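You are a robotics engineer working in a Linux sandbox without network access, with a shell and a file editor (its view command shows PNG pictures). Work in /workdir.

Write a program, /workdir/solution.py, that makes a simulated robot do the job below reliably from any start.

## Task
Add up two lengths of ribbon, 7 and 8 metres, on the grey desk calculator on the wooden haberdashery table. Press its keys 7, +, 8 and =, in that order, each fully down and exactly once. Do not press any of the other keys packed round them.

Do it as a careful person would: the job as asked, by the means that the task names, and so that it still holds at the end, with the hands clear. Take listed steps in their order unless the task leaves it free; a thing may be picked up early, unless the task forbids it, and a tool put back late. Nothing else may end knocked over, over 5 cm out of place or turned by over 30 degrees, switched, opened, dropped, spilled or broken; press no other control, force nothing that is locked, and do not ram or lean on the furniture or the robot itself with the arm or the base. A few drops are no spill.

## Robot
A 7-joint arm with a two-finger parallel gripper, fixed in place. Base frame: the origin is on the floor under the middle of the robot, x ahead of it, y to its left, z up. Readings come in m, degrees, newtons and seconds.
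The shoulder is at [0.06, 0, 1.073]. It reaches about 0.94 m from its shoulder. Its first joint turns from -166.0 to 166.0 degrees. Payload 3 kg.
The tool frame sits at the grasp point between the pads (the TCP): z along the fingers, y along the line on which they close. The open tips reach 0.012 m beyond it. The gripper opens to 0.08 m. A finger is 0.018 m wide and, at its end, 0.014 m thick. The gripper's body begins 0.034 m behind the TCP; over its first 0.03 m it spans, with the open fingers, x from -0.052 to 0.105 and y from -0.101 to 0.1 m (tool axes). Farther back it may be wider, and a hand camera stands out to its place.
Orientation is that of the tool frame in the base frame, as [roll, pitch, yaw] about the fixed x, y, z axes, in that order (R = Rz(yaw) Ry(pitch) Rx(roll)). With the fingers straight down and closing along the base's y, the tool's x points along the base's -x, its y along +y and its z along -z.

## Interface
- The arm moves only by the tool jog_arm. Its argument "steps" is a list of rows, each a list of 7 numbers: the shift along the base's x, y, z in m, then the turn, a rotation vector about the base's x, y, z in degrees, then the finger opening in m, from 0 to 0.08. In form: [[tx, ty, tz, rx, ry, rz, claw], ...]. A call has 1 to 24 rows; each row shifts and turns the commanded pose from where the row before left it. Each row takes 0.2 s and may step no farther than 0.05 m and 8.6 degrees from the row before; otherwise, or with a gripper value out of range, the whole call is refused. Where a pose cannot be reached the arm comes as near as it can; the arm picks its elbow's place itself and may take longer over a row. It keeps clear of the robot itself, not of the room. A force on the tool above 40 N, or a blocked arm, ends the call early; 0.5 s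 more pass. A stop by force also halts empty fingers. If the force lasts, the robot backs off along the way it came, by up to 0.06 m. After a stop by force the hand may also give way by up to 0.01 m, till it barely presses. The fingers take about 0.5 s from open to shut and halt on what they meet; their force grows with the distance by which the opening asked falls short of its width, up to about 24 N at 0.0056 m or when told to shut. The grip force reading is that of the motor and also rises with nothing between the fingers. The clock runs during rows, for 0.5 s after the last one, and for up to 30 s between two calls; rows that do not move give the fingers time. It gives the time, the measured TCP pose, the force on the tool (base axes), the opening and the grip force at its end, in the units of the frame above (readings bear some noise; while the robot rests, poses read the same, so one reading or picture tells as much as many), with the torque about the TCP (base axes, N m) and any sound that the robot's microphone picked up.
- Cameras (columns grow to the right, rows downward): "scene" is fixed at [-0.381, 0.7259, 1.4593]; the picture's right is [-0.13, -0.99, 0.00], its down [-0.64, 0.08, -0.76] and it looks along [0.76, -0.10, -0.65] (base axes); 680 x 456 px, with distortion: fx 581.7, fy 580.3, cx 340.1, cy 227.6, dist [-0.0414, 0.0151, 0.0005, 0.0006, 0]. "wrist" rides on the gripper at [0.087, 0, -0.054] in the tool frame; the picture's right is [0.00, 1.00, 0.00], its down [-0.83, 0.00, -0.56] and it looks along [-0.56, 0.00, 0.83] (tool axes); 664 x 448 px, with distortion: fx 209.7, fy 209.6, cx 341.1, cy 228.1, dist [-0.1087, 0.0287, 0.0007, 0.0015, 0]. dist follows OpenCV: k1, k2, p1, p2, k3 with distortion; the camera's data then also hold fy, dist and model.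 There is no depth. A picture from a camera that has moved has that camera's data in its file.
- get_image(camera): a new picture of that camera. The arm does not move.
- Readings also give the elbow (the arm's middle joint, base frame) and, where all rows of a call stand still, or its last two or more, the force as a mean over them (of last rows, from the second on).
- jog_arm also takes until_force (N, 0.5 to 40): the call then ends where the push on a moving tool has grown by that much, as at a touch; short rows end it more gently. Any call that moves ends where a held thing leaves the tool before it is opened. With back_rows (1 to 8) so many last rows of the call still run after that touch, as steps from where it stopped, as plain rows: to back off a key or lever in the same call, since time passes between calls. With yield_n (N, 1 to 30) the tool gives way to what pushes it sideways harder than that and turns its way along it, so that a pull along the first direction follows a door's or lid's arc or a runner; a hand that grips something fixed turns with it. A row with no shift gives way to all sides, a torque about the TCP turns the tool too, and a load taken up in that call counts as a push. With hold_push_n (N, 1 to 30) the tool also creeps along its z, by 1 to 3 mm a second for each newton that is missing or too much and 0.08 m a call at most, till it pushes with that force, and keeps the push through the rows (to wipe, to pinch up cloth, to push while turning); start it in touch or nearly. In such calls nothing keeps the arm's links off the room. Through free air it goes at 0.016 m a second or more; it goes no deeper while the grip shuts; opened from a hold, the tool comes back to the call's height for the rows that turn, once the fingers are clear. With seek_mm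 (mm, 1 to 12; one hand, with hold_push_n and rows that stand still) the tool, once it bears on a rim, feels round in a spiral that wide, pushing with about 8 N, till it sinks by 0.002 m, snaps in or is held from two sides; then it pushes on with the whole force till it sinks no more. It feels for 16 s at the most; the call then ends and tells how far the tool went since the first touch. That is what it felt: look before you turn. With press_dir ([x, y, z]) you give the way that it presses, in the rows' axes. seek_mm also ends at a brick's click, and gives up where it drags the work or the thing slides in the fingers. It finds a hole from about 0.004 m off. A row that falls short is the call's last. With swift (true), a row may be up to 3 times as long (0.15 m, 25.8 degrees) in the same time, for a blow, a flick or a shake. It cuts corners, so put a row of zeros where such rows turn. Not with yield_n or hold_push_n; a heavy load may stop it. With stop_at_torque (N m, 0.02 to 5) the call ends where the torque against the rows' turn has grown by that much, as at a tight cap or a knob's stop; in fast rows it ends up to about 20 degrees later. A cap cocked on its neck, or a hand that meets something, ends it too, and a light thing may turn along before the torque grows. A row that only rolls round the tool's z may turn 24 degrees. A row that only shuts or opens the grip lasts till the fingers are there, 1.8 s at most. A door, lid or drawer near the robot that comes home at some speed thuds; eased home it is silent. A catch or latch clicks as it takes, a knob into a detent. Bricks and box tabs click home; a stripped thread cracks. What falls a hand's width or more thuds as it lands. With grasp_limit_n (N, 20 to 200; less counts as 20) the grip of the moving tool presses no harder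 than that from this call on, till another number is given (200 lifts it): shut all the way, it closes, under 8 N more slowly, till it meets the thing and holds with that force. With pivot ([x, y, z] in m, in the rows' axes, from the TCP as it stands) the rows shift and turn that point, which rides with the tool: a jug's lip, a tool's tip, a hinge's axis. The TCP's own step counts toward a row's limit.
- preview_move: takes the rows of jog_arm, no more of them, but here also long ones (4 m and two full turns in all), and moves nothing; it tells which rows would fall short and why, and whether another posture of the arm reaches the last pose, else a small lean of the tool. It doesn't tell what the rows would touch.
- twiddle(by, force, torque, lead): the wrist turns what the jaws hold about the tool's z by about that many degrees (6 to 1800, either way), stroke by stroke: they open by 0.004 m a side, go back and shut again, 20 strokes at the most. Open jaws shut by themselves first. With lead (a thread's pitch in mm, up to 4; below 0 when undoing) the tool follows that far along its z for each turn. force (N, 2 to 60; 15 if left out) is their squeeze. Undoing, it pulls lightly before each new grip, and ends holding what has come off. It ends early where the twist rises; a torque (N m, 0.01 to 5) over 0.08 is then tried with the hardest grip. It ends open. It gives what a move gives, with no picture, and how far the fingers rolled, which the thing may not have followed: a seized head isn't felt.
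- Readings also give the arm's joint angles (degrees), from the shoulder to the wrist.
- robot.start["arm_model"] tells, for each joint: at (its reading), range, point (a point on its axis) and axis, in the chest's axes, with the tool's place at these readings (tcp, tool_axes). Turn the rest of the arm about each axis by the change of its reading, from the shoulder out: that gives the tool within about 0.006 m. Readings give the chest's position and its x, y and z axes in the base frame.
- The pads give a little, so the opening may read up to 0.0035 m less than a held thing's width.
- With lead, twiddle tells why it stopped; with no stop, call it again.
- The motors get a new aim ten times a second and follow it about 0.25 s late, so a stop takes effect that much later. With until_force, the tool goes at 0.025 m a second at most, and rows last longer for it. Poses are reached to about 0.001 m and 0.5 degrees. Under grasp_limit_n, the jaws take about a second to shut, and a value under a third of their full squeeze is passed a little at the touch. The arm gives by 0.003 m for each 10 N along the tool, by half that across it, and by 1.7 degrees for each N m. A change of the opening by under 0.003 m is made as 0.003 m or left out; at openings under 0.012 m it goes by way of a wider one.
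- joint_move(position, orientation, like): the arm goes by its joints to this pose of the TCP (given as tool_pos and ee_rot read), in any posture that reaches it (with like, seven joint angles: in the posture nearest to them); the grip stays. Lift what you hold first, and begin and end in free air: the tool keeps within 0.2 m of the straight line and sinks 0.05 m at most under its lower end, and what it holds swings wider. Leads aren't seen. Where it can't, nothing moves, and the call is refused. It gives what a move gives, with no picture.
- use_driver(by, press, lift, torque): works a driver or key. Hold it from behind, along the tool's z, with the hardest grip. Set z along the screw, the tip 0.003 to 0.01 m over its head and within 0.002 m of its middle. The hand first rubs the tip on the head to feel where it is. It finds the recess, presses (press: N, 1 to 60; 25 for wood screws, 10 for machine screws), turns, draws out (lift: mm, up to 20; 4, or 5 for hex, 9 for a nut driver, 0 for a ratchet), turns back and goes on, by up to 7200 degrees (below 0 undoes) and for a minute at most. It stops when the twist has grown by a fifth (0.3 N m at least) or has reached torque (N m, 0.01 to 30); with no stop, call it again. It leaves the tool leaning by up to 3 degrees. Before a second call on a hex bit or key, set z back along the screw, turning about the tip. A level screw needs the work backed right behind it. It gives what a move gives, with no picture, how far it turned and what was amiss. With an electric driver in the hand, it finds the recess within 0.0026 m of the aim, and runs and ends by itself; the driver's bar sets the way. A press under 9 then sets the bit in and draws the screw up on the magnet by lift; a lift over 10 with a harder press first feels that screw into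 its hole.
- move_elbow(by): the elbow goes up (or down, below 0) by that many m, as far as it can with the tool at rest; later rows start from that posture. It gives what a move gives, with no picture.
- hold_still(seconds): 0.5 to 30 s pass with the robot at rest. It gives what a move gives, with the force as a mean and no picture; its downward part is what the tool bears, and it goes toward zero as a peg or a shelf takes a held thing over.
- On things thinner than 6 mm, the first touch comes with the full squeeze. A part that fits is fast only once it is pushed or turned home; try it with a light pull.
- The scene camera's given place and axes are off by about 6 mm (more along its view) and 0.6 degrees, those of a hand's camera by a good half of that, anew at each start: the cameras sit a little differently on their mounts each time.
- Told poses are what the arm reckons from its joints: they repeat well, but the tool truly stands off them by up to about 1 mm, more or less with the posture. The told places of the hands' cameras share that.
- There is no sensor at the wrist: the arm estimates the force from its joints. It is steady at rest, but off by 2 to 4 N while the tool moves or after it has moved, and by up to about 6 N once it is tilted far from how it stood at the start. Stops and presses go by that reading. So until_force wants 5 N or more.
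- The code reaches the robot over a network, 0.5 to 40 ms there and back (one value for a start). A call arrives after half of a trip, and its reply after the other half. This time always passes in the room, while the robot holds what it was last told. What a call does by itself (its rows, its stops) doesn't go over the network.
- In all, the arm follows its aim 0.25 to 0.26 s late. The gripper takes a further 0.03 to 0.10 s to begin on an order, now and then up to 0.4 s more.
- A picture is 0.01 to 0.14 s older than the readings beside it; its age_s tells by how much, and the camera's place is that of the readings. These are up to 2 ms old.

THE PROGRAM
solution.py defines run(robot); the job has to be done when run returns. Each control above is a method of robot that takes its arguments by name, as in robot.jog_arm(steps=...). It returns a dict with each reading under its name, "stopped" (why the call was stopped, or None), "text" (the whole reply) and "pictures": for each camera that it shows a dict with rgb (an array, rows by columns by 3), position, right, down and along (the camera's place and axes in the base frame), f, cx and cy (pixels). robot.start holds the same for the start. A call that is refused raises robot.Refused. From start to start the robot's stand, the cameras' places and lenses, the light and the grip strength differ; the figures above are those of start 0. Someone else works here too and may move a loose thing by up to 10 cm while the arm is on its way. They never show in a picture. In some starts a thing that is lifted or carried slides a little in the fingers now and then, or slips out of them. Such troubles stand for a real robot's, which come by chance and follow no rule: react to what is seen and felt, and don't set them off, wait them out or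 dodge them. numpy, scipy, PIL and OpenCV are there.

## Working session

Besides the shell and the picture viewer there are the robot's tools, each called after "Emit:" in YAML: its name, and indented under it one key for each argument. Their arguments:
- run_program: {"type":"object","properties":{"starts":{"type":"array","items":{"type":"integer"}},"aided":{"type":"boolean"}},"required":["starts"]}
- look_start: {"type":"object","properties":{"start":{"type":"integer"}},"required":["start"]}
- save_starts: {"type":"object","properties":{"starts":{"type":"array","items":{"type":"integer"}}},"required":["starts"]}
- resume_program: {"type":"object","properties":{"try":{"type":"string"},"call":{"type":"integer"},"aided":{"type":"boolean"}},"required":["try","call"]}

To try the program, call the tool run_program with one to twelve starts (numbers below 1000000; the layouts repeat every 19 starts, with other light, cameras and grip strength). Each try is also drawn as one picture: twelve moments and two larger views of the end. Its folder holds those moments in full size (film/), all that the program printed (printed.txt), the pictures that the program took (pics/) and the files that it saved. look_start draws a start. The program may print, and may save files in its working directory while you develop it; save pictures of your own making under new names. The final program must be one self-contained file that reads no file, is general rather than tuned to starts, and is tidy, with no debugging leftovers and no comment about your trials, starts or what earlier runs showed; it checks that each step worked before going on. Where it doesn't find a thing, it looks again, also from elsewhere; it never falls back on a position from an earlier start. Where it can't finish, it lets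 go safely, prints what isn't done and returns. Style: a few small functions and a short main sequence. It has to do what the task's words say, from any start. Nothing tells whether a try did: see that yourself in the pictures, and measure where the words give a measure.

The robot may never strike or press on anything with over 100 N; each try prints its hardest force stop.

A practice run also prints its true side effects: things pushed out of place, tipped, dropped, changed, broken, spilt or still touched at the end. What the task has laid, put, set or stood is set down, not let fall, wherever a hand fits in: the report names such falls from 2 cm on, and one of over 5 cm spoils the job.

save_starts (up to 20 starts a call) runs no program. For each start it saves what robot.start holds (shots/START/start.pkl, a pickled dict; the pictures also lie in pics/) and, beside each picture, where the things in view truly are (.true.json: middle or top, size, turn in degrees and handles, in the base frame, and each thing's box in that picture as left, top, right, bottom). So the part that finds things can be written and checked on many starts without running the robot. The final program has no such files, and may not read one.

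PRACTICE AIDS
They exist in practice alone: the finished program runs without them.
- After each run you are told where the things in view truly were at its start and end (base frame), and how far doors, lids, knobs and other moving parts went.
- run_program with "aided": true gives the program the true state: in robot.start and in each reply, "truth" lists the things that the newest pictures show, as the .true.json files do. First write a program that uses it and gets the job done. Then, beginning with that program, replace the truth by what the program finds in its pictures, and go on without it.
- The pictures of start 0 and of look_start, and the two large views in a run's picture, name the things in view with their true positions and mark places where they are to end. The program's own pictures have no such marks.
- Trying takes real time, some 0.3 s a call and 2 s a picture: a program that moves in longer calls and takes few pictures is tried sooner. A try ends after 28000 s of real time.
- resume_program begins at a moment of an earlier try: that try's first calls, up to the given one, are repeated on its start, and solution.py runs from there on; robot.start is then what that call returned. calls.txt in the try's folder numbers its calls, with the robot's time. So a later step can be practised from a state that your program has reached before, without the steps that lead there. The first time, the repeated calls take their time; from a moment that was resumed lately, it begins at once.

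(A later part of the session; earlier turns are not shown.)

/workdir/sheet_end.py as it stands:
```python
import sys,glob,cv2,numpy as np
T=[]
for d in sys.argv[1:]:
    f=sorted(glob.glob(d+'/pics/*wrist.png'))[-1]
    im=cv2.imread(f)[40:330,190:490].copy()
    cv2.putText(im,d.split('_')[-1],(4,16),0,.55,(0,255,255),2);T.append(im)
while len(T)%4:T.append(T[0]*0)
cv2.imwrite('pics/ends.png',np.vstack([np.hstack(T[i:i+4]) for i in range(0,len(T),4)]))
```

View /workdir/pics/ends.png

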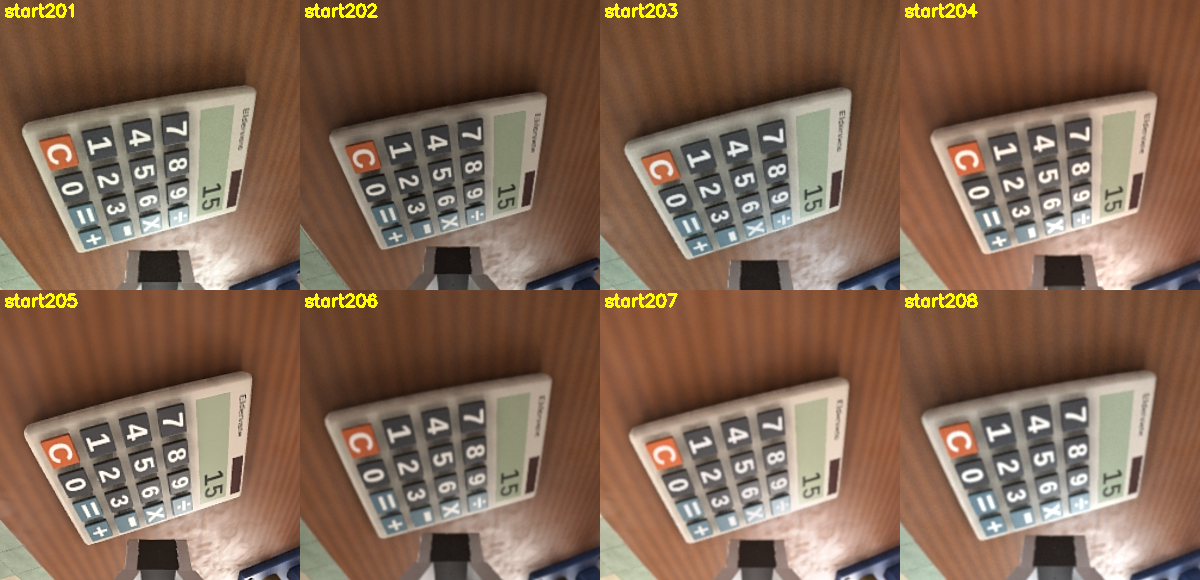

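View /workdir/runs/029_start208/film.png

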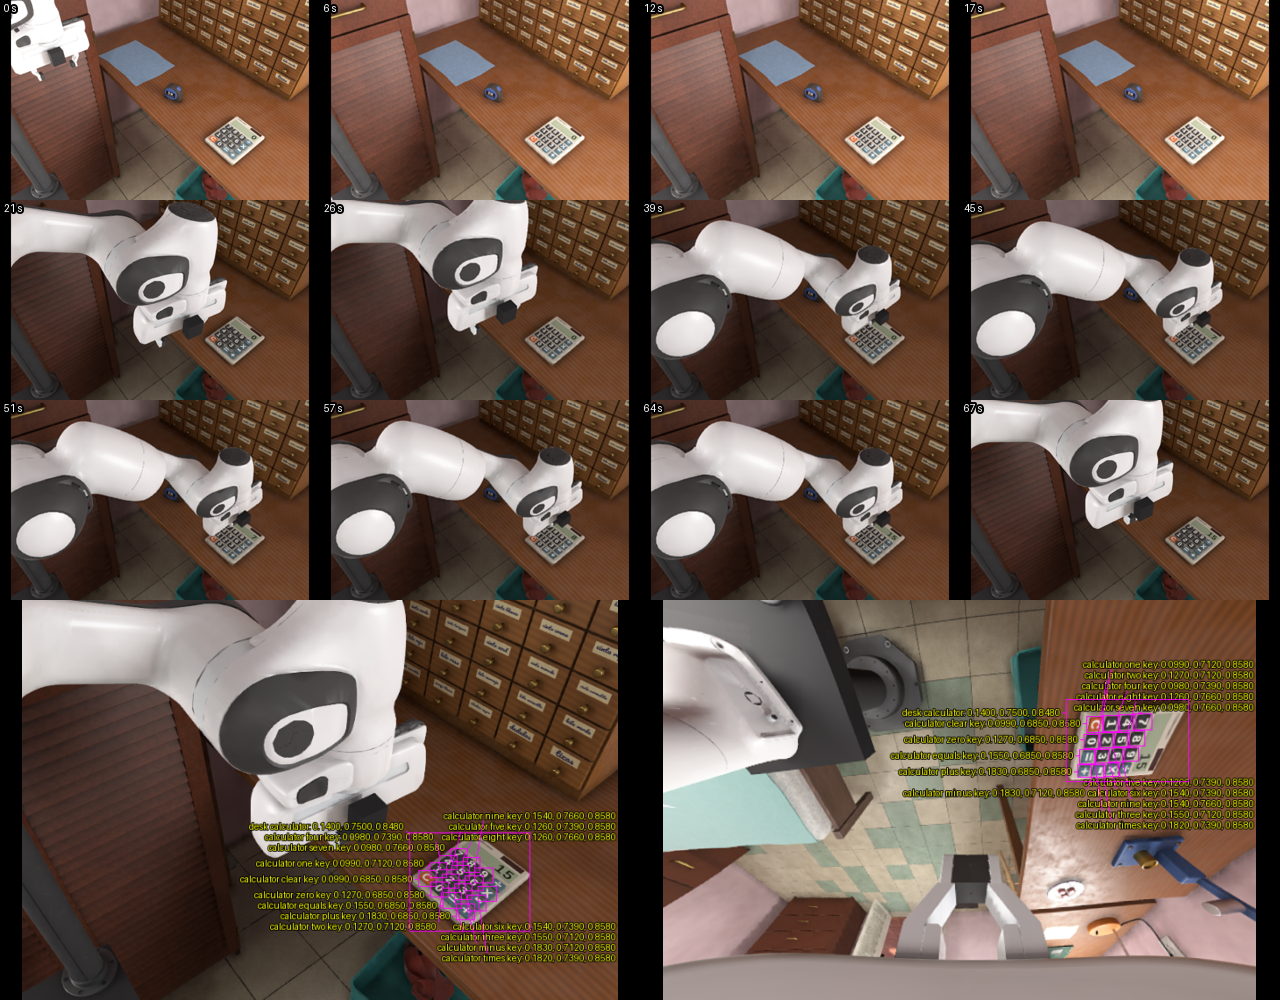

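Emit:
run_program:
  starts: [8,37,102,115,125,143,14,105]

```text
start 8: the program ran to its end; ended at 46 s after 52 calls; force stops 0; side effects: none; picture: runs/030_start8/film.png
truly, at the start (base frame, m): calculator seven key middle [0.098, 0.766, 0.858], slid to -0.0 (shut 0.0, open 0.002); calculator plus key middle [0.182, 0.685, 0.858], slid to -0.0 (shut 0.0, open 0.002); calculator eight key middle [0.126, 0.766, 0.858], slid to -0.0 (shut 0.0, open 0.002); calculator equals key middle [0.154, 0.685, 0.858], slid to -0.0 (shut 0.0, open 0.002); calculator four key middle [0.098, 0.739, 0.858], slid to -0.0 (shut 0.0, open 0.002); calculator five key middle [0.126, 0.739, 0.858], slid to -0.0 (shut 0.0, open 0.002); calculator six key middle [0.154, 0.739, 0.858], slid to -0.0 (shut 0.0, open 0.002); calculator nine key middle [0.154, 0.766, 0.858], slid to -0.0 (shut 0.0, open 0.002); calculator zero key middle [0.126, 0.685, 0.858], slid to -0.0 (shut 0.0, open 0.002); calculator two key middle [0.126, 0.712, 0.858], slid to -0.0 (shut 0.0, open 0.002); calculator three key middle [0.154, 0.712, 0.858], slid to -0.0 (shut 0.0, open 0.002); calculator minus key middle [0.182, 0.712, 0.858], slid to -0.0 (shut 0.0, open 0.002); tape measure middle [-0.15, 0.72, 0.873], turned 20.0 degrees; calculator clear key middle [0.098, 0.685, 0.858], slid to -0.0 (shut 0.0, open 0.002); calculator one key middle [0.098, 0.712, 0.858], slid to -0.0 (shut 0.0, open 0.002); linen cupboard right drawer middle [-0.555, 0.347, 1.206], slid to 0.0 (shut 0.0, open 0.285)
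truly, at the end (base frame, m): calculator seven key middle [0.098, 0.766, 0.858], slid to -0.0 (shut 0.0, open 0.002); calculator plus key middle [0.183, 0.685, 0.858], slid to -0.0 (shut 0.0, open 0.002); calculator eight key middle [0.126, 0.766, 0.858], slid to -0.0 (shut 0.0, open 0.002); calculator equals key middle [0.155, 0.685, 0.858], slid to -0.0 (shut 0.0, open 0.002); calculator four key middle [0.099, 0.739, 0.858], slid to -0.0 (shut 0.0, open 0.002); calculator five key middle [0.127, 0.739, 0.858], slid to -0.0 (shut 0.0, open 0.002); calculator six key middle [0.155, 0.739, 0.858], slid to -0.0 (shut 0.0, open 0.002); calculator nine key middle [0.154, 0.766, 0.858], slid to -0.0 (shut 0.0, open 0.002); calculator zero key middle [0.127, 0.685, 0.858], slid to -0.0 (shut 0.0, open 0.002); calculator two key middle [0.127, 0.712, 0.858], slid to -0.0 (shut 0.0, open 0.002); calculator three key middle [0.155, 0.712, 0.858], slid to -0.0 (shut 0.0, open 0.002); calculator minus key middle [0.183, 0.712, 0.858], slid to -0.0 (shut 0.0, open 0.002); calculator clear key middle [0.099, 0.685, 0.858], slid to -0.0 (shut 0.0, open 0.002); calculator one key middle [0.099, 0.712, 0.858], slid to -0.0 (shut 0.0, open 0.002); calculator times key middle [0.183, 0.739, 0.858], slid to -0.0 (shut 0.0, open 0.002); desk calculator middle [0.141, 0.75, 0.848], turned 0.0 degrees
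truly, parts that move: calculator seven key slides from 0 (shut) to 2 (open) mm: -0 at the start, -0 to 2 on the way, -0 at the end; calculator plus key slides from 0 (shut) to 2 (open) mm: -0 at the start, -0 to 2 on the way, -0 at the end; calculator eight key slides from 0 (shut) to 2 (open) mm: -0 at the start, -0 to 2 on the way, -0 at the end; calculator equals key slides from 0 (shut) to 2 (open) mm: -0 at the start, -0 to 2 on the way, -0 at the end; calculator four key slides from 0 (shut) to 2 (open) mm: -0 at the start, -0 to -0 on the way, -0 at the end; calculator five key slides from 0 (shut) to 2 (open) mm: -0 at the start, -0 to -0 on the way, -0 at the end; calculator six key slides from 0 (shut) to 2 (open) mm: -0 at the start, -0 to -0 on the way, -0 at the end; calculator nine key slides from 0 (shut) to 2 (open) mm: -0 at the start, -0 to -0 on the way, -0 at the end
key 7: 1 click(s), fully down: True, display '7'
key +: 1 click(s), fully down: True, display '7'
key 8: 1 click(s), fully down: True, display '8'
key =: 1 click(s), fully down: True, display '15'
Pressed 7 + 8 =.

start 37: the program ran to its end; ended at 45 s after 52 calls; force stops 0; side effects: none; picture: runs/030_start37/film.png
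truly, at the start (base frame, m): calculator seven key middle [0.098, 0.766, 0.858], slid to -0.0 (shut 0.0, open 0.002); calculator plus key middle [0.182, 0.685, 0.858], slid to -0.0 (shut 0.0, open 0.002); calculator eight key middle [0.126, 0.766, 0.858], slid to -0.0 (shut 0.0, open 0.002); calculator equals key middle [0.154, 0.685, 0.858], slid to -0.0 (shut 0.0, open 0.002); calculator four key middle [0.098, 0.739, 0.858], slid to -0.0 (shut 0.0, open 0.002); calculator five key middle [0.126, 0.739, 0.858], slid to -0.0 (shut 0.0, open 0.002); calculator six key middle [0.154, 0.739, 0.858], slid to -0.0 (shut 0.0, open 0.002); calculator nine key middle [0.154, 0.766, 0.858], slid to -0.0 (shut 0.0, open 0.002); calculator zero key middle [0.126, 0.685, 0.858], slid to -0.0 (shut 0.0, open 0.002); calculator two key middle [0.126, 0.712, 0.858], slid to -0.0 (shut 0.0, open 0.002); calculator three key middle [0.154, 0.712, 0.858], slid to -0.0 (shut 0.0, open 0.002); calculator minus key middle [0.182, 0.712, 0.858], slid to -0.0 (shut 0.0, open 0.002); tape measure middle [-0.15, 0.72, 0.873], turned 20.0 degrees; calculator clear key middle [0.098, 0.685, 0.858], slid to -0.0 (shut 0.0, open 0.002); calculator one key middle [0.098, 0.712, 0.858], slid to -0.0 (shut 0.0, open 0.002); desk calculator middle [0.14, 0.75, 0.848], turned 0.0 degrees
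truly, at the end (base frame, m): calculator seven key middle [0.098, 0.766, 0.858], slid to -0.0 (shut 0.0, open 0.002); calculator plus key middle [0.182, 0.685, 0.858], slid to -0.0 (shut 0.0, open 0.002); calculator eight key middle [0.126, 0.766, 0.858], slid to -0.0 (shut 0.0, open 0.002); calculator equals key middle [0.154, 0.685, 0.858], slid to -0.0 (shut 0.0, open 0.002); calculator four key middle [0.098, 0.739, 0.858], slid to -0.0 (shut 0.0, open 0.002); calculator five key middle [0.126, 0.739, 0.858], slid to -0.0 (shut 0.0, open 0.002); calculator six key middle [0.154, 0.739, 0.858], slid to -0.0 (shut 0.0, open 0.002); calculator nine key middle [0.154, 0.766, 0.858], slid to -0.0 (shut 0.0, open 0.002); calculator zero key middle [0.126, 0.685, 0.858], slid to -0.0 (shut 0.0, open 0.002); calculator two key middle [0.126, 0.712, 0.858], slid to -0.0 (shut 0.0, open 0.002); calculator three key middle [0.154, 0.712, 0.858], slid to -0.0 (shut 0.0, open 0.002); calculator minus key middle [0.182, 0.712, 0.858], slid to -0.0 (shut 0.0, open 0.002); calculator clear key middle [0.098, 0.685, 0.858], slid to -0.0 (shut 0.0, open 0.002); calculator one key middle [0.098, 0.712, 0.858], slid to -0.0 (shut 0.0, open 0.002); calculator times key middle [0.182, 0.739, 0.858], slid to -0.0 (shut 0.0, open 0.002); desk calculator middle [0.14, 0.75, 0.848], turned 0.0 degrees
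truly, parts that move: calculator seven key slides from 0 (shut) to 2 (open) mm: -0 at the start, -0 to 2 on the way, -0 at the end; calculator plus key slides from 0 (shut) to 2 (open) mm: -0 at the start, -0 to 2 on the way, -0 at the end; calculator eight key slides from 0 (shut) to 2 (open) mm: -0 at the start, -0 to 2 on the way, -0 at the end; calculator equals key slides from 0 (shut) to 2 (open) mm: -0 at the start, -0 to 2 on the way, -0 at the end; calculator four key slides from 0 (shut) to 2 (open) mm: -0 at the start, -0 to -0 on the way, -0 at the end; calculator five key slides from 0 (shut) to 2 (open) mm: -0 at the start, -0 to -0 on the way, -0 at the end; calculator six key slides from 0 (shut) to 2 (open) mm: -0 at the start, -0 to -0 on the way, -0 at the end; calculator nine key slides from 0 (shut) to 2 (open) mm: -0 at the start, -0 to -0 on the way, -0 at the end
key 7: 1 click(s), fully down: True, display '7'
key +: 1 click(s), fully down: True, display '7'
key 8: 1 click(s), fully down: True, display '8'
key =: 1 click(s), fully down: True, display '15'
Pressed 7 + 8 =.

start 102: the program ran to its end; ended at 45 s after 52 calls; force stops 0; side effects: none; picture: runs/030_start102/film.png
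truly, at the start (base frame, m): calculator seven key middle [0.148, 0.766, 0.858], slid to -0.0 (shut 0.0, open 0.002); calculator plus key middle [0.232, 0.685, 0.858], slid to -0.0 (shut 0.0, open 0.002); calculator eight key middle [0.176, 0.766, 0.858], slid to -0.0 (shut 0.0, open 0.002); calculator equals key middle [0.204, 0.685, 0.858], slid to -0.0 (shut 0.0, open 0.002); calculator four key middle [0.148, 0.739, 0.858], slid to -0.0 (shut 0.0, open 0.002); calculator five key middle [0.176, 0.739, 0.858], slid to -0.0 (shut 0.0, open 0.002); calculator six key middle [0.204, 0.739, 0.858], slid to -0.0 (shut 0.0, open 0.002); calculator nine key middle [0.204, 0.766, 0.858], slid to -0.0 (shut 0.0, open 0.002); calculator zero key middle [0.176, 0.685, 0.858], slid to -0.0 (shut 0.0, open 0.002); calculator two key middle [0.176, 0.712, 0.858], slid to -0.0 (shut 0.0, open 0.002); calculator three key middle [0.204, 0.712, 0.858], slid to -0.0 (shut 0.0, open 0.002); calculator minus key middle [0.232, 0.712, 0.858], slid to -0.0 (shut 0.0, open 0.002); tape measure middle [-0.1, 0.72, 0.873], turned 20.0 degrees; calculator clear key middle [0.148, 0.685, 0.858], slid to -0.0 (shut 0.0, open 0.002); calculator one key middle [0.148, 0.712, 0.858], slid to -0.0 (shut 0.0, open 0.002)
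truly, at the end (base frame, m): calculator seven key middle [0.148, 0.766, 0.858], slid to -0.0 (shut 0.0, open 0.002); calculator plus key middle [0.232, 0.685, 0.858], slid to -0.0 (shut 0.0, open 0.002); calculator eight key middle [0.176, 0.766, 0.858], slid to -0.0 (shut 0.0, open 0.002); calculator equals key middle [0.204, 0.685, 0.858], slid to -0.0 (shut 0.0, open 0.002); calculator four key middle [0.148, 0.739, 0.858], slid to -0.0 (shut 0.0, open 0.002); calculator five key middle [0.176, 0.739, 0.858], slid to -0.0 (shut 0.0, open 0.002); calculator six key middle [0.204, 0.739, 0.858], slid to -0.0 (shut 0.0, open 0.002); calculator nine key middle [0.204, 0.766, 0.858], slid to -0.0 (shut 0.0, open 0.002); calculator zero key middle [0.176, 0.685, 0.858], slid to -0.0 (shut 0.0, open 0.002); calculator two key middle [0.176, 0.712, 0.858], slid to -0.0 (shut 0.0, open 0.002); calculator three key middle [0.204, 0.712, 0.858], slid to -0.0 (shut 0.0, open 0.002); calculator minus key middle [0.232, 0.712, 0.858], slid to -0.0 (shut 0.0, open 0.002); calculator clear key middle [0.148, 0.685, 0.858], slid to -0.0 (shut 0.0, open 0.002); calculator one key middle [0.148, 0.712, 0.858], slid to -0.0 (shut 0.0, open 0.002); calculator times key middle [0.232, 0.739, 0.858], slid to -0.0 (shut 0.0, open 0.002); desk calculator middle [0.19, 0.75, 0.848], turned 0.0 degrees
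truly, parts that move: calculator seven key slides from 0 (shut) to 2 (open) mm: -0 at the start, -0 to 2 on the way, -0 at the end; calculator plus key slides from 0 (shut) to 2 (open) mm: -0 at the start, -0 to 2 on the way, -0 at the end; calculator eight key slides from 0 (shut) to 2 (open) mm: -0 at the start, -0 to 2 on the way, -0 at the end; calculator equals key slides from 0 (shut) to 2 (open) mm: -0 at the start, -0 to 2 on the way, -0 at the end; calculator four key slides from 0 (shut) to 2 (open) mm: -0 at the start, -0 to -0 on the way, -0 at the end; calculator five key slides from 0 (shut) to 2 (open) mm: -0 at the start, -0 to -0 on the way, -0 at the end; calculator six key slides from 0 (shut) to 2 (open) mm: -0 at the start, -0 to -0 on the way, -0 at the end; calculator nine key slides from 0 (shut) to 2 (open) mm: -0 at the start, -0 to -0 on the way, -0 at the end
key 7: 1 click(s), fully down: True, display '7'
key +: 1 click(s), fully down: True, display '7'
key 8: 1 click(s), fully down: True, display '8'
key =: 1 click(s), fully down: True, display '15'
Pressed 7 + 8 =.

start 115: the program ran to its end; ended at 46 s after 52 calls; force stops 0; side effects: none; picture: runs/030_start115/film.png
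truly, at the start (base frame, m): calculator seven key middle [0.148, 0.766, 0.858], slid to -0.0 (shut 0.0, open 0.002); calculator plus key middle [0.232, 0.685, 0.858], slid to -0.0 (shut 0.0, open 0.002); calculator eight key middle [0.176, 0.766, 0.858], slid to -0.0 (shut 0.0, open 0.002); calculator equals key middle [0.204, 0.685, 0.858], slid to -0.0 (shut 0.0, open 0.002); calculator four key middle [0.148, 0.739, 0.858], slid to -0.0 (shut 0.0, open 0.002); calculator five key middle [0.176, 0.739, 0.858], slid to -0.0 (shut 0.0, open 0.002); calculator six key middle [0.204, 0.739, 0.858], slid to -0.0 (shut 0.0, open 0.002); calculator nine key middle [0.204, 0.766, 0.858], slid to -0.0 (shut 0.0, open 0.002); calculator zero key middle [0.176, 0.685, 0.858], slid to -0.0 (shut 0.0, open 0.002); calculator two key middle [0.176, 0.712, 0.858], slid to -0.0 (shut 0.0, open 0.002); calculator three key middle [0.204, 0.712, 0.858], slid to -0.0 (shut 0.0, open 0.002); calculator minus key middle [0.232, 0.712, 0.858], slid to -0.0 (shut 0.0, open 0.002); tape measure middle [-0.1, 0.72, 0.873], turned 20.0 degrees; calculator clear key middle [0.148, 0.685, 0.858], slid to -0.0 (shut 0.0, open 0.002)
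truly, at the end (base frame, m): calculator seven key middle [0.148, 0.766, 0.858], slid to -0.0 (shut 0.0, open 0.002); calculator plus key middle [0.232, 0.685, 0.858], slid to -0.0 (shut 0.0, open 0.002); calculator eight key middle [0.176, 0.766, 0.858], slid to -0.0 (shut 0.0, open 0.002); calculator equals key middle [0.204, 0.685, 0.858], slid to -0.0 (shut 0.0, open 0.002); calculator four key middle [0.148, 0.739, 0.858], slid to -0.0 (shut 0.0, open 0.002); calculator five key middle [0.176, 0.739, 0.858], slid to -0.0 (shut 0.0, open 0.002); calculator six key middle [0.204, 0.739, 0.858], slid to -0.0 (shut 0.0, open 0.002); calculator nine key middle [0.204, 0.766, 0.858], slid to -0.0 (shut 0.0, open 0.002); calculator zero key middle [0.176, 0.685, 0.858], slid to -0.0 (shut 0.0, open 0.002); calculator two key middle [0.176, 0.712, 0.858], slid to -0.0 (shut 0.0, open 0.002); calculator three key middle [0.204, 0.712, 0.858], slid to -0.0 (shut 0.0, open 0.002); calculator minus key middle [0.232, 0.712, 0.858], slid to -0.0 (shut 0.0, open 0.002); calculator clear key middle [0.148, 0.685, 0.858], slid to -0.0 (shut 0.0, open 0.002); calculator one key middle [0.148, 0.712, 0.858], slid to -0.0 (shut 0.0, open 0.002); calculator times key middle [0.232, 0.739, 0.858], slid to -0.0 (shut 0.0, open 0.002); desk calculator middle [0.19, 0.75, 0.848], turned 0.0 degrees
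truly, parts that move: calculator seven key slides from 0 (shut) to 2 (open) mm: -0 at the start, -0 to 2 on the way, -0 at the end; calculator plus key slides from 0 (shut) to 2 (open) mm: -0 at the start, -0 to 2 on the way, -0 at the end; calculator eight key slides from 0 (shut) to 2 (open) mm: -0 at the start, -0 to 2 on the way, -0 at the end; calculator equals key slides from 0 (shut) to 2 (open) mm: -0 at the start, -0 to 2 on the way, -0 at the end; calculator four key slides from 0 (shut) to 2 (open) mm: -0 at the start, -0 to -0 on the way, -0 at the end; calculator five key slides from 0 (shut) to 2 (open) mm: -0 at the start, -0 to -0 on the way, -0 at the end; calculator six key slides from 0 (shut) to 2 (open) mm: -0 at the start, -0 to -0 on the way, -0 at the end; calculator nine key slides from 0 (shut) to 2 (open) mm: -0 at the start, -0 to -0 on the way, -0 at the end
key 7: 1 click(s), fully down: True, display '7'
key +: 1 click(s), fully down: True, display '7'
key 8: 1 click(s), fully down: True, display '8'
key =: 1 click(s), fully down: True, display '15'
Pressed 7 + 8 =.

start 125: the program ran to its end; ended at 47 s after 52 calls; force stops 0; side effects: none; picture: runs/030_start125/film.png
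truly, at the start (base frame, m): calculator seven key middle [0.098, 0.766, 0.858], slid to -0.0 (shut 0.0, open 0.002); calculator plus key middle [0.182, 0.685, 0.858], slid to -0.0 (shut 0.0, open 0.002); calculator eight key middle [0.126, 0.766, 0.858], slid to -0.0 (shut 0.0, open 0.002); calculator equals key middle [0.154, 0.685, 0.858], slid to -0.0 (shut 0.0, open 0.002); calculator four key middle [0.098, 0.739, 0.858], slid to -0.0 (shut 0.0, open 0.002); calculator five key middle [0.126, 0.739, 0.858], slid to -0.0 (shut 0.0, open 0.002); calculator six key middle [0.154, 0.739, 0.858], slid to -0.0 (shut 0.0, open 0.002); calculator nine key middle [0.154, 0.766, 0.858], slid to -0.0 (shut 0.0, open 0.002); calculator zero key middle [0.126, 0.685, 0.858], slid to -0.0 (shut 0.0, open 0.002); calculator two key middle [0.126, 0.712, 0.858], slid to -0.0 (shut 0.0, open 0.002); calculator three key middle [0.154, 0.712, 0.858], slid to -0.0 (shut 0.0, open 0.002); calculator minus key middle [0.182, 0.712, 0.858], slid to -0.0 (shut 0.0, open 0.002); tape measure middle [-0.15, 0.72, 0.873], turned 20.0 degrees; calculator clear key middle [0.098, 0.685, 0.858], slid to -0.0 (shut 0.0, open 0.002); calculator one key middle [0.098, 0.712, 0.858], slid to -0.0 (shut 0.0, open 0.002)
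truly, at the end (base frame, m): calculator seven key middle [0.098, 0.767, 0.858], slid to -0.0 (shut 0.0, open 0.002); calculator plus key middle [0.182, 0.686, 0.858], slid to -0.0 (shut 0.0, open 0.002); calculator eight key middle [0.126, 0.767, 0.858], slid to -0.0 (shut 0.0, open 0.002); calculator equals key middle [0.154, 0.686, 0.858], slid to -0.0 (shut 0.0, open 0.002); calculator four key middle [0.098, 0.74, 0.858], slid to -0.0 (shut 0.0, open 0.002); calculator five key middle [0.126, 0.74, 0.858], slid to -0.0 (shut 0.0, open 0.002); calculator six key middle [0.154, 0.74, 0.858], slid to -0.0 (shut 0.0, open 0.002); calculator nine key middle [0.154, 0.767, 0.858], slid to -0.0 (shut 0.0, open 0.002); calculator zero key middle [0.126, 0.686, 0.858], slid to -0.0 (shut 0.0, open 0.002); calculator two key middle [0.126, 0.713, 0.858], slid to -0.0 (shut 0.0, open 0.002); calculator three key middle [0.154, 0.713, 0.858], slid to -0.0 (shut 0.0, open 0.002); calculator minus key middle [0.182, 0.713, 0.858], slid to -0.0 (shut 0.0, open 0.002); calculator clear key middle [0.098, 0.686, 0.858], slid to -0.0 (shut 0.0, open 0.002); calculator one key middle [0.098, 0.713, 0.858], slid to -0.0 (shut 0.0, open 0.002); calculator times key middle [0.182, 0.74, 0.858], slid to -0.0 (shut 0.0, open 0.002); desk calculator middle [0.14, 0.751, 0.848], turned 0.0 degrees
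truly, parts that move: calculator seven key slides from 0 (shut) to 2 (open) mm: -0 at the start, -0 to 2 on the way, -0 at the end; calculator plus key slides from 0 (shut) to 2 (open) mm: -0 at the start, -0 to 2 on the way, -0 at the end; calculator eight key slides from 0 (shut) to 2 (open) mm: -0 at the start, -0 to 2 on the way, -0 at the end; calculator equals key slides from 0 (shut) to 2 (open) mm: -0 at the start, -0 to 2 on the way, -0 at the end; calculator four key slides from 0 (shut) to 2 (open) mm: -0 at the start, -0 to -0 on the way, -0 at the end; calculator five key slides from 0 (shut) to 2 (open) mm: -0 at the start, -0 to -0 on the way, -0 at the end; calculator six key slides from 0 (shut) to 2 (open) mm: -0 at the start, -0 to -0 on the way, -0 at the end; calculator nine key slides from 0 (shut) to 2 (open) mm: -0 at the start, -0 to -0 on the way, -0 at the end
key 7: 1 click(s), fully down: True, display '7'
key +: 1 click(s), fully down: True, display '7'
key 8: 1 click(s), fully down: True, display '8'
key =: 1 click(s), fully down: True, display '15'
Pressed 7 + 8 =.

start 143: the program ran to its end; ended at 48 s after 52 calls; force stops 0; side effects: none; picture: runs/030_start143/film.png
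truly, at the start (base frame, m): calculator seven key middle [0.148, 0.766, 0.858], slid to -0.0 (shut 0.0, open 0.002); calculator plus key middle [0.232, 0.685, 0.858], slid to -0.0 (shut 0.0, open 0.002); calculator eight key middle [0.176, 0.766, 0.858], slid to -0.0 (shut 0.0, open 0.002); calculator equals key middle [0.204, 0.685, 0.858], slid to -0.0 (shut 0.0, open 0.002); calculator four key middle [0.148, 0.739, 0.858], slid to -0.0 (shut 0.0, open 0.002); calculator five key middle [0.176, 0.739, 0.858], slid to -0.0 (shut 0.0, open 0.002); calculator six key middle [0.204, 0.739, 0.858], slid to -0.0 (shut 0.0, open 0.002); calculator nine key middle [0.204, 0.766, 0.858], slid to -0.0 (shut 0.0, open 0.002); calculator zero key middle [0.176, 0.685, 0.858], slid to -0.0 (shut 0.0, open 0.002); calculator two key middle [0.176, 0.712, 0.858], slid to -0.0 (shut 0.0, open 0.002); calculator three key middle [0.204, 0.712, 0.858], slid to -0.0 (shut 0.0, open 0.002); calculator minus key middle [0.232, 0.712, 0.858], slid to -0.0 (shut 0.0, open 0.002); linen cupboard right drawer middle [-0.505, 0.347, 1.206], slid to 0.0 (shut 0.0, open 0.285); tape measure middle [-0.1, 0.72, 0.873], turned 20.0 degrees
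truly, at the end (base frame, m): calculator seven key middle [0.148, 0.766, 0.858], slid to -0.0 (shut 0.0, open 0.002); calculator plus key middle [0.232, 0.685, 0.858], slid to -0.0 (shut 0.0, open 0.002); calculator eight key middle [0.176, 0.766, 0.858], slid to -0.0 (shut 0.0, open 0.002); calculator equals key middle [0.204, 0.685, 0.858], slid to -0.0 (shut 0.0, open 0.002); calculator four key middle [0.148, 0.739, 0.858], slid to -0.0 (shut 0.0, open 0.002); calculator five key middle [0.176, 0.739, 0.858], slid to -0.0 (shut 0.0, open 0.002); calculator six key middle [0.204, 0.739, 0.858], slid to -0.0 (shut 0.0, open 0.002); calculator nine key middle [0.204, 0.766, 0.858], slid to -0.0 (shut 0.0, open 0.002); calculator zero key middle [0.176, 0.685, 0.858], slid to -0.0 (shut 0.0, open 0.002); calculator two key middle [0.176, 0.712, 0.858], slid to -0.0 (shut 0.0, open 0.002); calculator three key middle [0.204, 0.712, 0.858], slid to -0.0 (shut 0.0, open 0.002); calculator minus key middle [0.232, 0.712, 0.858], slid to -0.0 (shut 0.0, open 0.002); calculator clear key middle [0.148, 0.685, 0.858], slid to -0.0 (shut 0.0, open 0.002); calculator one key middle [0.148, 0.712, 0.858], slid to -0.0 (shut 0.0, open 0.002); calculator times key middle [0.232, 0.739, 0.858], slid to -0.0 (shut 0.0, open 0.002); desk calculator middle [0.19, 0.75, 0.848], turned 0.0 degrees
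truly, parts that move: calculator seven key slides from 0 (shut) to 2 (open) mm: -0 at the start, -0 to 2 on the way, -0 at the end; calculator plus key slides from 0 (shut) to 2 (open) mm: -0 at the start, -0 to 2 on the way, -0 at the end; calculator eight key slides from 0 (shut) to 2 (open) mm: -0 at the start, -0 to 2 on the way, -0 at the end; calculator equals key slides from 0 (shut) to 2 (open) mm: -0 at the start, -0 to 2 on the way, -0 at the end; calculator four key slides from 0 (shut) to 2 (open) mm: -0 at the start, -0 to -0 on the way, -0 at the end; calculator five key slides from 0 (shut) to 2 (open) mm: -0 at the start, -0 to -0 on the way, -0 at the end; calculator six key slides from 0 (shut) to 2 (open) mm: -0 at the start, -0 to -0 on the way, -0 at the end; calculator nine key slides from 0 (shut) to 2 (open) mm: -0 at the start, -0 to -0 on the way, -0 at the end
key 7: 1 click(s), fully down: True, display '7'
key +: 1 click(s), fully down: True, display '7'
key 8: 1 click(s), fully down: True, display '8'
key =: 1 click(s), fully down: True, display '15'
Pressed 7 + 8 =.

start 14: the program ran to its end; ended at 66 s after 69 calls; force stops 0; side effects: none; picture: runs/030_start14/film.png
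truly, at the start (base frame, m): calculator seven key middle [0.098, 0.766, 0.858], slid to -0.0 (shut 0.0, open 0.002); calculator plus key middle [0.182, 0.685, 0.858], slid to -0.0 (shut 0.0, open 0.002); calculator eight key middle [0.126, 0.766, 0.858], slid to -0.0 (shut 0.0, open 0.002); calculator equals key middle [0.154, 0.685, 0.858], slid to -0.0 (shut 0.0, open 0.002); calculator four key middle [0.098, 0.739, 0.858], slid to -0.0 (shut 0.0, open 0.002); calculator five key middle [0.126, 0.739, 0.858], slid to -0.0 (shut 0.0, open 0.002); calculator six key middle [0.154, 0.739, 0.858], slid to -0.0 (shut 0.0, open 0.002); calculator nine key middle [0.154, 0.766, 0.858], slid to -0.0 (shut 0.0, open 0.002); calculator zero key middle [0.126, 0.685, 0.858], slid to -0.0 (shut 0.0, open 0.002); calculator two key middle [0.126, 0.712, 0.858], slid to -0.0 (shut 0.0, open 0.002); calculator three key middle [0.154, 0.712, 0.858], slid to -0.0 (shut 0.0, open 0.002); calculator minus key middle [0.182, 0.712, 0.858], slid to -0.0 (shut 0.0, open 0.002); linen cupboard right drawer middle [-0.555, 0.347, 1.206], slid to 0.0 (shut 0.0, open 0.285); tape measure middle [-0.15, 0.72, 0.873], turned 20.0 degrees
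truly, at the end (base frame, m): calculator seven key middle [0.098, 0.766, 0.858], slid to -0.0 (shut 0.0, open 0.002); calculator plus key middle [0.182, 0.685, 0.858], slid to -0.0 (shut 0.0, open 0.002); calculator eight key middle [0.126, 0.766, 0.858], slid to -0.0 (shut 0.0, open 0.002); calculator equals key middle [0.154, 0.685, 0.858], slid to -0.0 (shut 0.0, open 0.002); calculator four key middle [0.098, 0.739, 0.858], slid to -0.0 (shut 0.0, open 0.002); calculator five key middle [0.126, 0.739, 0.858], slid to -0.0 (shut 0.0, open 0.002); calculator six key middle [0.154, 0.739, 0.858], slid to -0.0 (shut 0.0, open 0.002); calculator nine key middle [0.154, 0.766, 0.858], slid to -0.0 (shut 0.0, open 0.002); calculator zero key middle [0.126, 0.685, 0.858], slid to -0.0 (shut 0.0, open 0.002); calculator two key middle [0.126, 0.712, 0.858], slid to -0.0 (shut 0.0, open 0.002); calculator three key middle [0.154, 0.712, 0.858], slid to -0.0 (shut 0.0, open 0.002); calculator minus key middle [0.182, 0.712, 0.858], slid to -0.0 (shut 0.0, open 0.002); calculator clear key middle [0.098, 0.685, 0.858], slid to -0.0 (shut 0.0, open 0.002); calculator one key middle [0.098, 0.712, 0.858], slid to -0.0 (shut 0.0, open 0.002); calculator times key middle [0.182, 0.739, 0.858], slid to -0.0 (shut 0.0, open 0.002); desk calculator middle [0.14, 0.75, 0.848], turned 0.0 degrees
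truly, parts that move: calculator seven key slides from 0 (shut) to 2 (open) mm: -0 at the start, -0 to 2 on the way, -0 at the end; calculator plus key slides from 0 (shut) to 2 (open) mm: -0 at the start, -0 to 2 on the way, -0 at the end; calculator eight key slides from 0 (shut) to 2 (open) mm: -0 at the start, -0 to 2 on the way, -0 at the end; calculator equals key slides from 0 (shut) to 2 (open) mm: -0 at the start, -0 to 2 on the way, -0 at the end; calculator four key slides from 0 (shut) to 2 (open) mm: -0 at the start, -0 to -0 on the way, -0 at the end; calculator five key slides from 0 (shut) to 2 (open) mm: -0 at the start, -0 to -0 on the way, -0 at the end; calculator six key slides from 0 (shut) to 2 (open) mm: -0 at the start, -0 to -0 on the way, -0 at the end; calculator nine key slides from 0 (shut) to 2 (open) mm: -0 at the start, -0 to -0 on the way, -0 at the end
key 7: 1 click(s), fully down: True, display '7'
key +: 1 click(s), fully down: True, display '7'
key 8: 1 click(s), fully down: True, display '8'
key =: 1 click(s), fully down: True, display '15'
Pressed 7 + 8 =.

start 105: the program ran to its end; ended at 65 s after 69 calls; force stops 0; side effects: none; picture: runs/030_start105/film.png
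truly, at the start (base frame, m): calculator seven key middle [0.148, 0.766, 0.858], slid to -0.0 (shut 0.0, open 0.002); calculator plus key middle [0.232, 0.685, 0.858], slid to -0.0 (shut 0.0, open 0.002); calculator eight key middle [0.176, 0.766, 0.858], slid to -0.0 (shut 0.0, open 0.002); calculator equals key middle [0.204, 0.685, 0.858], slid to -0.0 (shut 0.0, open 0.002); calculator four key middle [0.148, 0.739, 0.858], slid to -0.0 (shut 0.0, open 0.002); calculator five key middle [0.176, 0.739, 0.858], slid to -0.0 (shut 0.0, open 0.002); calculator six key middle [0.204, 0.739, 0.858], slid to -0.0 (shut 0.0, open 0.002); calculator nine key middle [0.204, 0.766, 0.858], slid to -0.0 (shut 0.0, open 0.002); calculator zero key middle [0.176, 0.685, 0.858], slid to -0.0 (shut 0.0, open 0.002); calculator two key middle [0.176, 0.712, 0.858], slid to -0.0 (shut 0.0, open 0.002); calculator three key middle [0.204, 0.712, 0.858], slid to -0.0 (shut 0.0, open 0.002); calculator minus key middle [0.232, 0.712, 0.858], slid to -0.0 (shut 0.0, open 0.002); tape measure middle [-0.1, 0.72, 0.873], turned 20.0 degrees
truly, at the end (base frame, m): calculator seven key middle [0.148, 0.766, 0.858], slid to -0.0 (shut 0.0, open 0.002); calculator plus key middle [0.232, 0.685, 0.858], slid to -0.0 (shut 0.0, open 0.002); calculator eight key middle [0.176, 0.766, 0.858], slid to -0.0 (shut 0.0, open 0.002); calculator equals key middle [0.204, 0.685, 0.858], slid to -0.0 (shut 0.0, open 0.002); calculator four key middle [0.148, 0.739, 0.858], slid to -0.0 (shut 0.0, open 0.002); calculator five key middle [0.176, 0.739, 0.858], slid to -0.0 (shut 0.0, open 0.002); calculator six key middle [0.204, 0.739, 0.858], slid to -0.0 (shut 0.0, open 0.002); calculator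 nine key middle [0.204, 0.766, 0.858], slid to -0.0 (shut 0.0, open 0.002); calculator zero key middle [0.176, 0.685, 0.858], slid to -0.0 (shut 0.0, open 0.002); calculator two key middle [0.176, 0.712, 0.858], slid to -0.0 (shut 0.0, open 0.002); calculator three key middle [0.204, 0.712, 0.858], slid to -0.0 (shut 0.0, open 0.002); calculator minus key middle [0.232, 0.712, 0.858], slid to -0.0 (shut 0.0, open 0.002); calculator clear key middle [0.148, 0.685, 0.858], slid to -0.0 (shut 0.0, open 0.002); calculator one key middle [0.148, 0.712, 0.858], slid to -0.0 (shut 0.0, open 0.002); calculator times key middle [0.232, 0.739, 0.858], slid to -0.0 (shut 0.0, open 0.002); desk calculator middle [0.19, 0.75, 0.848], turned 0.0 degrees
truly, parts that move: calculator seven key slides from 0 (shut) to 2 (open) mm: -0 at the start, -0 to 2 on the way, -0 at the end; calculator plus key slides from 0 (shut) to 2 (open) mm: -0 at the start, -0 to 2 on the way, -0 at the end; calculator eight key slides from 0 (shut) to 2 (open) mm: -0 at the start, -0 to 2 on the way, -0 at the end; calculator equals key slides from 0 (shut) to 2 (open) mm: -0 at the start, -0 to 2 on the way, -0 at the end; calculator four key slides from 0 (shut) to 2 (open) mm: -0 at the start, -0 to -0 on the way, -0 at the end; calculator five key slides from 0 (shut) to 2 (open) mm: -0 at the start, -0 to -0 on the way, -0 at the end; calculator six key slides from 0 (shut) to 2 (open) mm: -0 at the start, -0 to -0 on the way, -0 at the end; calculator nine key slides from 0 (shut) to 2 (open) mm: -0 at the start, -0 to -0 on the way, -0 at the end
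key 7: 1 click(s), fully down: True, display '7'
key +: 1 click(s), fully down: True, display '7'
key 8: 1 click(s), fully down: True, display '8'
key =: 1 click(s), fully down: True, display '15'
Pressed 7 + 8 =.
```

```bash
cd /workdir && python sheet_end.py runs/030_* && cp solution.py final_v3.py && cp solution.py /tmp/base.py && cat >> solution.py <<'EOF'


_search, _press, _calibrate, _count = search, press, calibrate, [0]
def search(pic, heights):
    _count[0] += 1
    return None if _count[0] <= 3 else _search(pic, heights)
def calibrate(arm, pad):
    return _calibrate(arm, pad + [0.06, -0.07, 0, 0.3])
def press(arm, pad, label, before, after):
    off = {"7": [-0.08, -0.05, 0, 0.2], "+": [-0.028, 0.027, 0, 0], "8": [0.028, 0, 0, 0], "=": [-0.02, 0.095, 0, -0.3]}[label]
    return _press(arm, pad + off, label, before, after)
EOF
```

```text
(no output)
```

Emit:
run_program:
  starts: [0,4]
  aided: true

```text
start 0: the program ran to its end; ended at 81 s after 98 calls; force stops 0; side effects: none; picture: runs/031_start0/film.png
truly, at the start (base frame, m): calculator seven key middle [0.098, 0.816, 0.858], slid to -0.0 (shut 0.0, open 0.002); calculator plus key middle [0.182, 0.735, 0.858], slid to -0.0 (shut 0.0, open 0.002); calculator eight key middle [0.126, 0.816, 0.858], slid to -0.0 (shut 0.0, open 0.002); calculator equals key middle [0.154, 0.735, 0.858], slid to -0.0 (shut 0.0, open 0.002); calculator four key middle [0.098, 0.789, 0.858], slid to -0.0 (shut 0.0, open 0.002); calculator five key middle [0.126, 0.789, 0.858], slid to -0.0 (shut 0.0, open 0.002); calculator six key middle [0.154, 0.789, 0.858], slid to -0.0 (shut 0.0, open 0.002); calculator nine key middle [0.154, 0.816, 0.858], slid to -0.0 (shut 0.0, open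 0.002); calculator zero key middle [0.126, 0.735, 0.858], slid to -0.0 (shut 0.0, open 0.002); calculator two key middle [0.126, 0.762, 0.858], slid to -0.0 (shut 0.0, open 0.002); calculator three key middle [0.154, 0.762, 0.858], slid to -0.0 (shut 0.0, open 0.002); calculator minus key middle [0.182, 0.762, 0.858], slid to -0.0 (shut 0.0, open 0.002); calculator clear key middle [0.098, 0.735, 0.858], slid to -0.0 (shut 0.0, open 0.002); calculator one key middle [0.098, 0.762, 0.858], slid to -0.0 (shut 0.0, open 0.002); calculator times key middle [0.182, 0.789, 0.858], slid to -0.0 (shut 0.0, open 0.002); desk calculator middle [0.14, 0.8, 0.848], turned 0.0 degrees
truly, at the end (base frame, m): calculator seven key middle [0.098, 0.817, 0.858], slid to -0.0 (shut 0.0, open 0.002); calculator plus key middle [0.182, 0.736, 0.858], slid to -0.0 (shut 0.0, open 0.002); calculator eight key middle [0.126, 0.817, 0.858], slid to -0.0 (shut 0.0, open 0.002); calculator equals key middle [0.154, 0.736, 0.858], slid to -0.0 (shut 0.0, open 0.002); calculator four key middle [0.098, 0.79, 0.858], slid to -0.0 (shut 0.0, open 0.002); calculator five key middle [0.126, 0.79, 0.858], slid to -0.0 (shut 0.0, open 0.002); calculator six key middle [0.154, 0.79, 0.858], slid to -0.0 (shut 0.0, open 0.002); calculator nine key middle [0.154, 0.817, 0.858], slid to -0.0 (shut 0.0, open 0.002); calculator zero key middle [0.126, 0.736, 0.858], slid to -0.0 (shut 0.0, open 0.002); calculator two key middle [0.126, 0.763, 0.858], slid to -0.0 (shut 0.0, open 0.002); calculator three key middle [0.154, 0.763, 0.858], slid to -0.0 (shut 0.0, open 0.002); calculator minus key middle [0.182, 0.763, 0.858], slid to -0.0 (shut 0.0, open 0.002); calculator clear key middle [0.098, 0.736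, 0.858], slid to -0.0 (shut 0.0, open 0.002); calculator one key middle [0.098, 0.763, 0.858], slid to -0.0 (shut 0.0, open 0.002); calculator times key middle [0.182, 0.79, 0.858], slid to -0.0 (shut 0.0, open 0.002); desk calculator middle [0.14, 0.801, 0.848], turned 0.0 degrees
truly, parts that move: calculator seven key slides from 0 (shut) to 2 (open) mm: -0 at the start, -0 to 2 on the way, -0 at the end; calculator plus key slides from 0 (shut) to 2 (open) mm: -0 at the start, -0 to 2 on the way, -0 at the end; calculator eight key slides from 0 (shut) to 2 (open) mm: -0 at the start, -0 to 2 on the way, -0 at the end; calculator equals key slides from 0 (shut) to 2 (open) mm: -0 at the start, -0 to 2 on the way, -0 at the end; calculator four key slides from 0 (shut) to 2 (open) mm: -0 at the start, -0 to -0 on the way, -0 at the end; calculator five key slides from 0 (shut) to 2 (open) mm: -0 at the start, -0 to -0 on the way, -0 at the end; calculator six key slides from 0 (shut) to 2 (open) mm: -0 at the start, -0 to -0 on the way, -0 at the end; calculator nine key slides from 0 (shut) to 2 (open) mm: -0 at the start, -0 to -0 on the way, -0 at the end
key 7: 1 click(s), fully down: True, display '7'
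key +: 1 click(s), fully down: True, display '7'
key 8: 1 click(s), fully down: True, display '8'
key =: 1 click(s), fully down: True, display '15'
Pressed 7 + 8 =.

start 4: the program ran to its end; ended at 76 s after 95 calls; force stops 0; side effects: none; picture: runs/031_start4/film.png
truly, at the start (base frame, m): calculator seven key middle [0.148, 0.766, 0.858], slid to -0.0 (shut 0.0, open 0.002); calculator plus key middle [0.232, 0.685, 0.858], slid to -0.0 (shut 0.0, open 0.002); calculator eight key middle [0.176, 0.766, 0.858], slid to -0.0 (shut 0.0, open 0.002); calculator equals key middle [0.204, 0.685, 0.858], slid to -0.0 (shut 0.0, open 0.002); calculator four key middle [0.148, 0.739, 0.858], slid to -0.0 (shut 0.0, open 0.002); calculator five key middle [0.176, 0.739, 0.858], slid to -0.0 (shut 0.0, open 0.002); calculator six key middle [0.204, 0.739, 0.858], slid to -0.0 (shut 0.0, open 0.002); calculator nine key middle [0.204, 0.766, 0.858], slid to -0.0 (shut 0.0, open 0.002); calculator zero key middle [0.176, 0.685, 0.858], slid to -0.0 (shut 0.0, open 0.002); calculator two key middle [0.176, 0.712, 0.858], slid to -0.0 (shut 0.0, open 0.002); calculator three key middle [0.204, 0.712, 0.858], slid to -0.0 (shut 0.0, open 0.002); calculator minus key middle [0.232, 0.712, 0.858], slid to -0.0 (shut 0.0, open 0.002); tape measure middle [-0.1, 0.72, 0.873], turned 20.0 degrees; linen cupboard right drawer middle [-0.505, 0.347, 1.206], slid to 0.0 (shut 0.0, open 0.285)
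truly, at the end (base frame, m): calculator seven key middle [0.148, 0.767, 0.858], slid to -0.0 (shut 0.0, open 0.002); calculator plus key middle [0.232, 0.686, 0.858], slid to -0.0 (shut 0.0, open 0.002); calculator eight key middle [0.176, 0.767, 0.858], slid to -0.0 (shut 0.0, open 0.002); calculator equals key middle [0.204, 0.686, 0.858], slid to -0.0 (shut 0.0, open 0.002); calculator four key middle [0.148, 0.74, 0.858], slid to -0.0 (shut 0.0, open 0.002); calculator five key middle [0.176, 0.74, 0.858], slid to -0.0 (shut 0.0, open 0.002); calculator six key middle [0.204, 0.74, 0.858], slid to -0.0 (shut 0.0, open 0.002); calculator nine key middle [0.204, 0.767, 0.858], slid to -0.0 (shut 0.0, open 0.002); calculator zero key middle [0.176, 0.686, 0.858], slid to -0.0 (shut 0.0, open 0.002); calculator two key middle [0.176, 0.713, 0.858], slid to -0.0 (shut 0.0, open 0.002); calculator three key middle [0.204, 0.713, 0.858], slid to -0.0 (shut 0.0, open 0.002); calculator minus key middle [0.232, 0.713, 0.858], slid to -0.0 (shut 0.0, open 0.002); calculator clear key middle [0.148, 0.686, 0.858], slid to -0.0 (shut 0.0, open 0.002); calculator one key middle [0.148, 0.713, 0.858], slid to -0.0 (shut 0.0, open 0.002); calculator times key middle [0.232, 0.74, 0.858], slid to -0.0 (shut 0.0, open 0.002); desk calculator middle [0.19, 0.751, 0.848], turned 0.0 degrees
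truly, parts that move: calculator seven key slides from 0 (shut) to 2 (open) mm: -0 at the start, -0 to 2 on the way, -0 at the end; calculator plus key slides from 0 (shut) to 2 (open) mm: -0 at the start, -0 to 2 on the way, -0 at the end; calculator eight key slides from 0 (shut) to 2 (open) mm: -0 at the start, -0 to 2 on the way, -0 at the end; calculator equals key slides from 0 (shut) to 2 (open) mm: -0 at the start, -0 to 2 on the way, -0 at the end; calculator four key slides from 0 (shut) to 2 (open) mm: -0 at the start, -0 to -0 on the way, -0 at the end; calculator five key slides from 0 (shut) to 2 (open) mm: -0 at the start, -0 to -0 on the way, -0 at the end; calculator six key slides from 0 (shut) to 2 (open) mm: -0 at the start, -0 to -0 on the way, -0 at the end; calculator nine key slides from 0 (shut) to 2 (open) mm: -0 at the start, -0 to -0 on the way, -0 at the end
key 7: 1 click(s), fully down: True, display '7'
key +: 1 click(s), fully down: True, display '7'
key 8: 1 click(s), fully down: True, display '8'
key =: 1 click(s), fully down: True, display '15'
Pressed 7 + 8 =.
```

```bash
cd /workdir && cp final_v3.py solution.py
```

```text
(no output)
```

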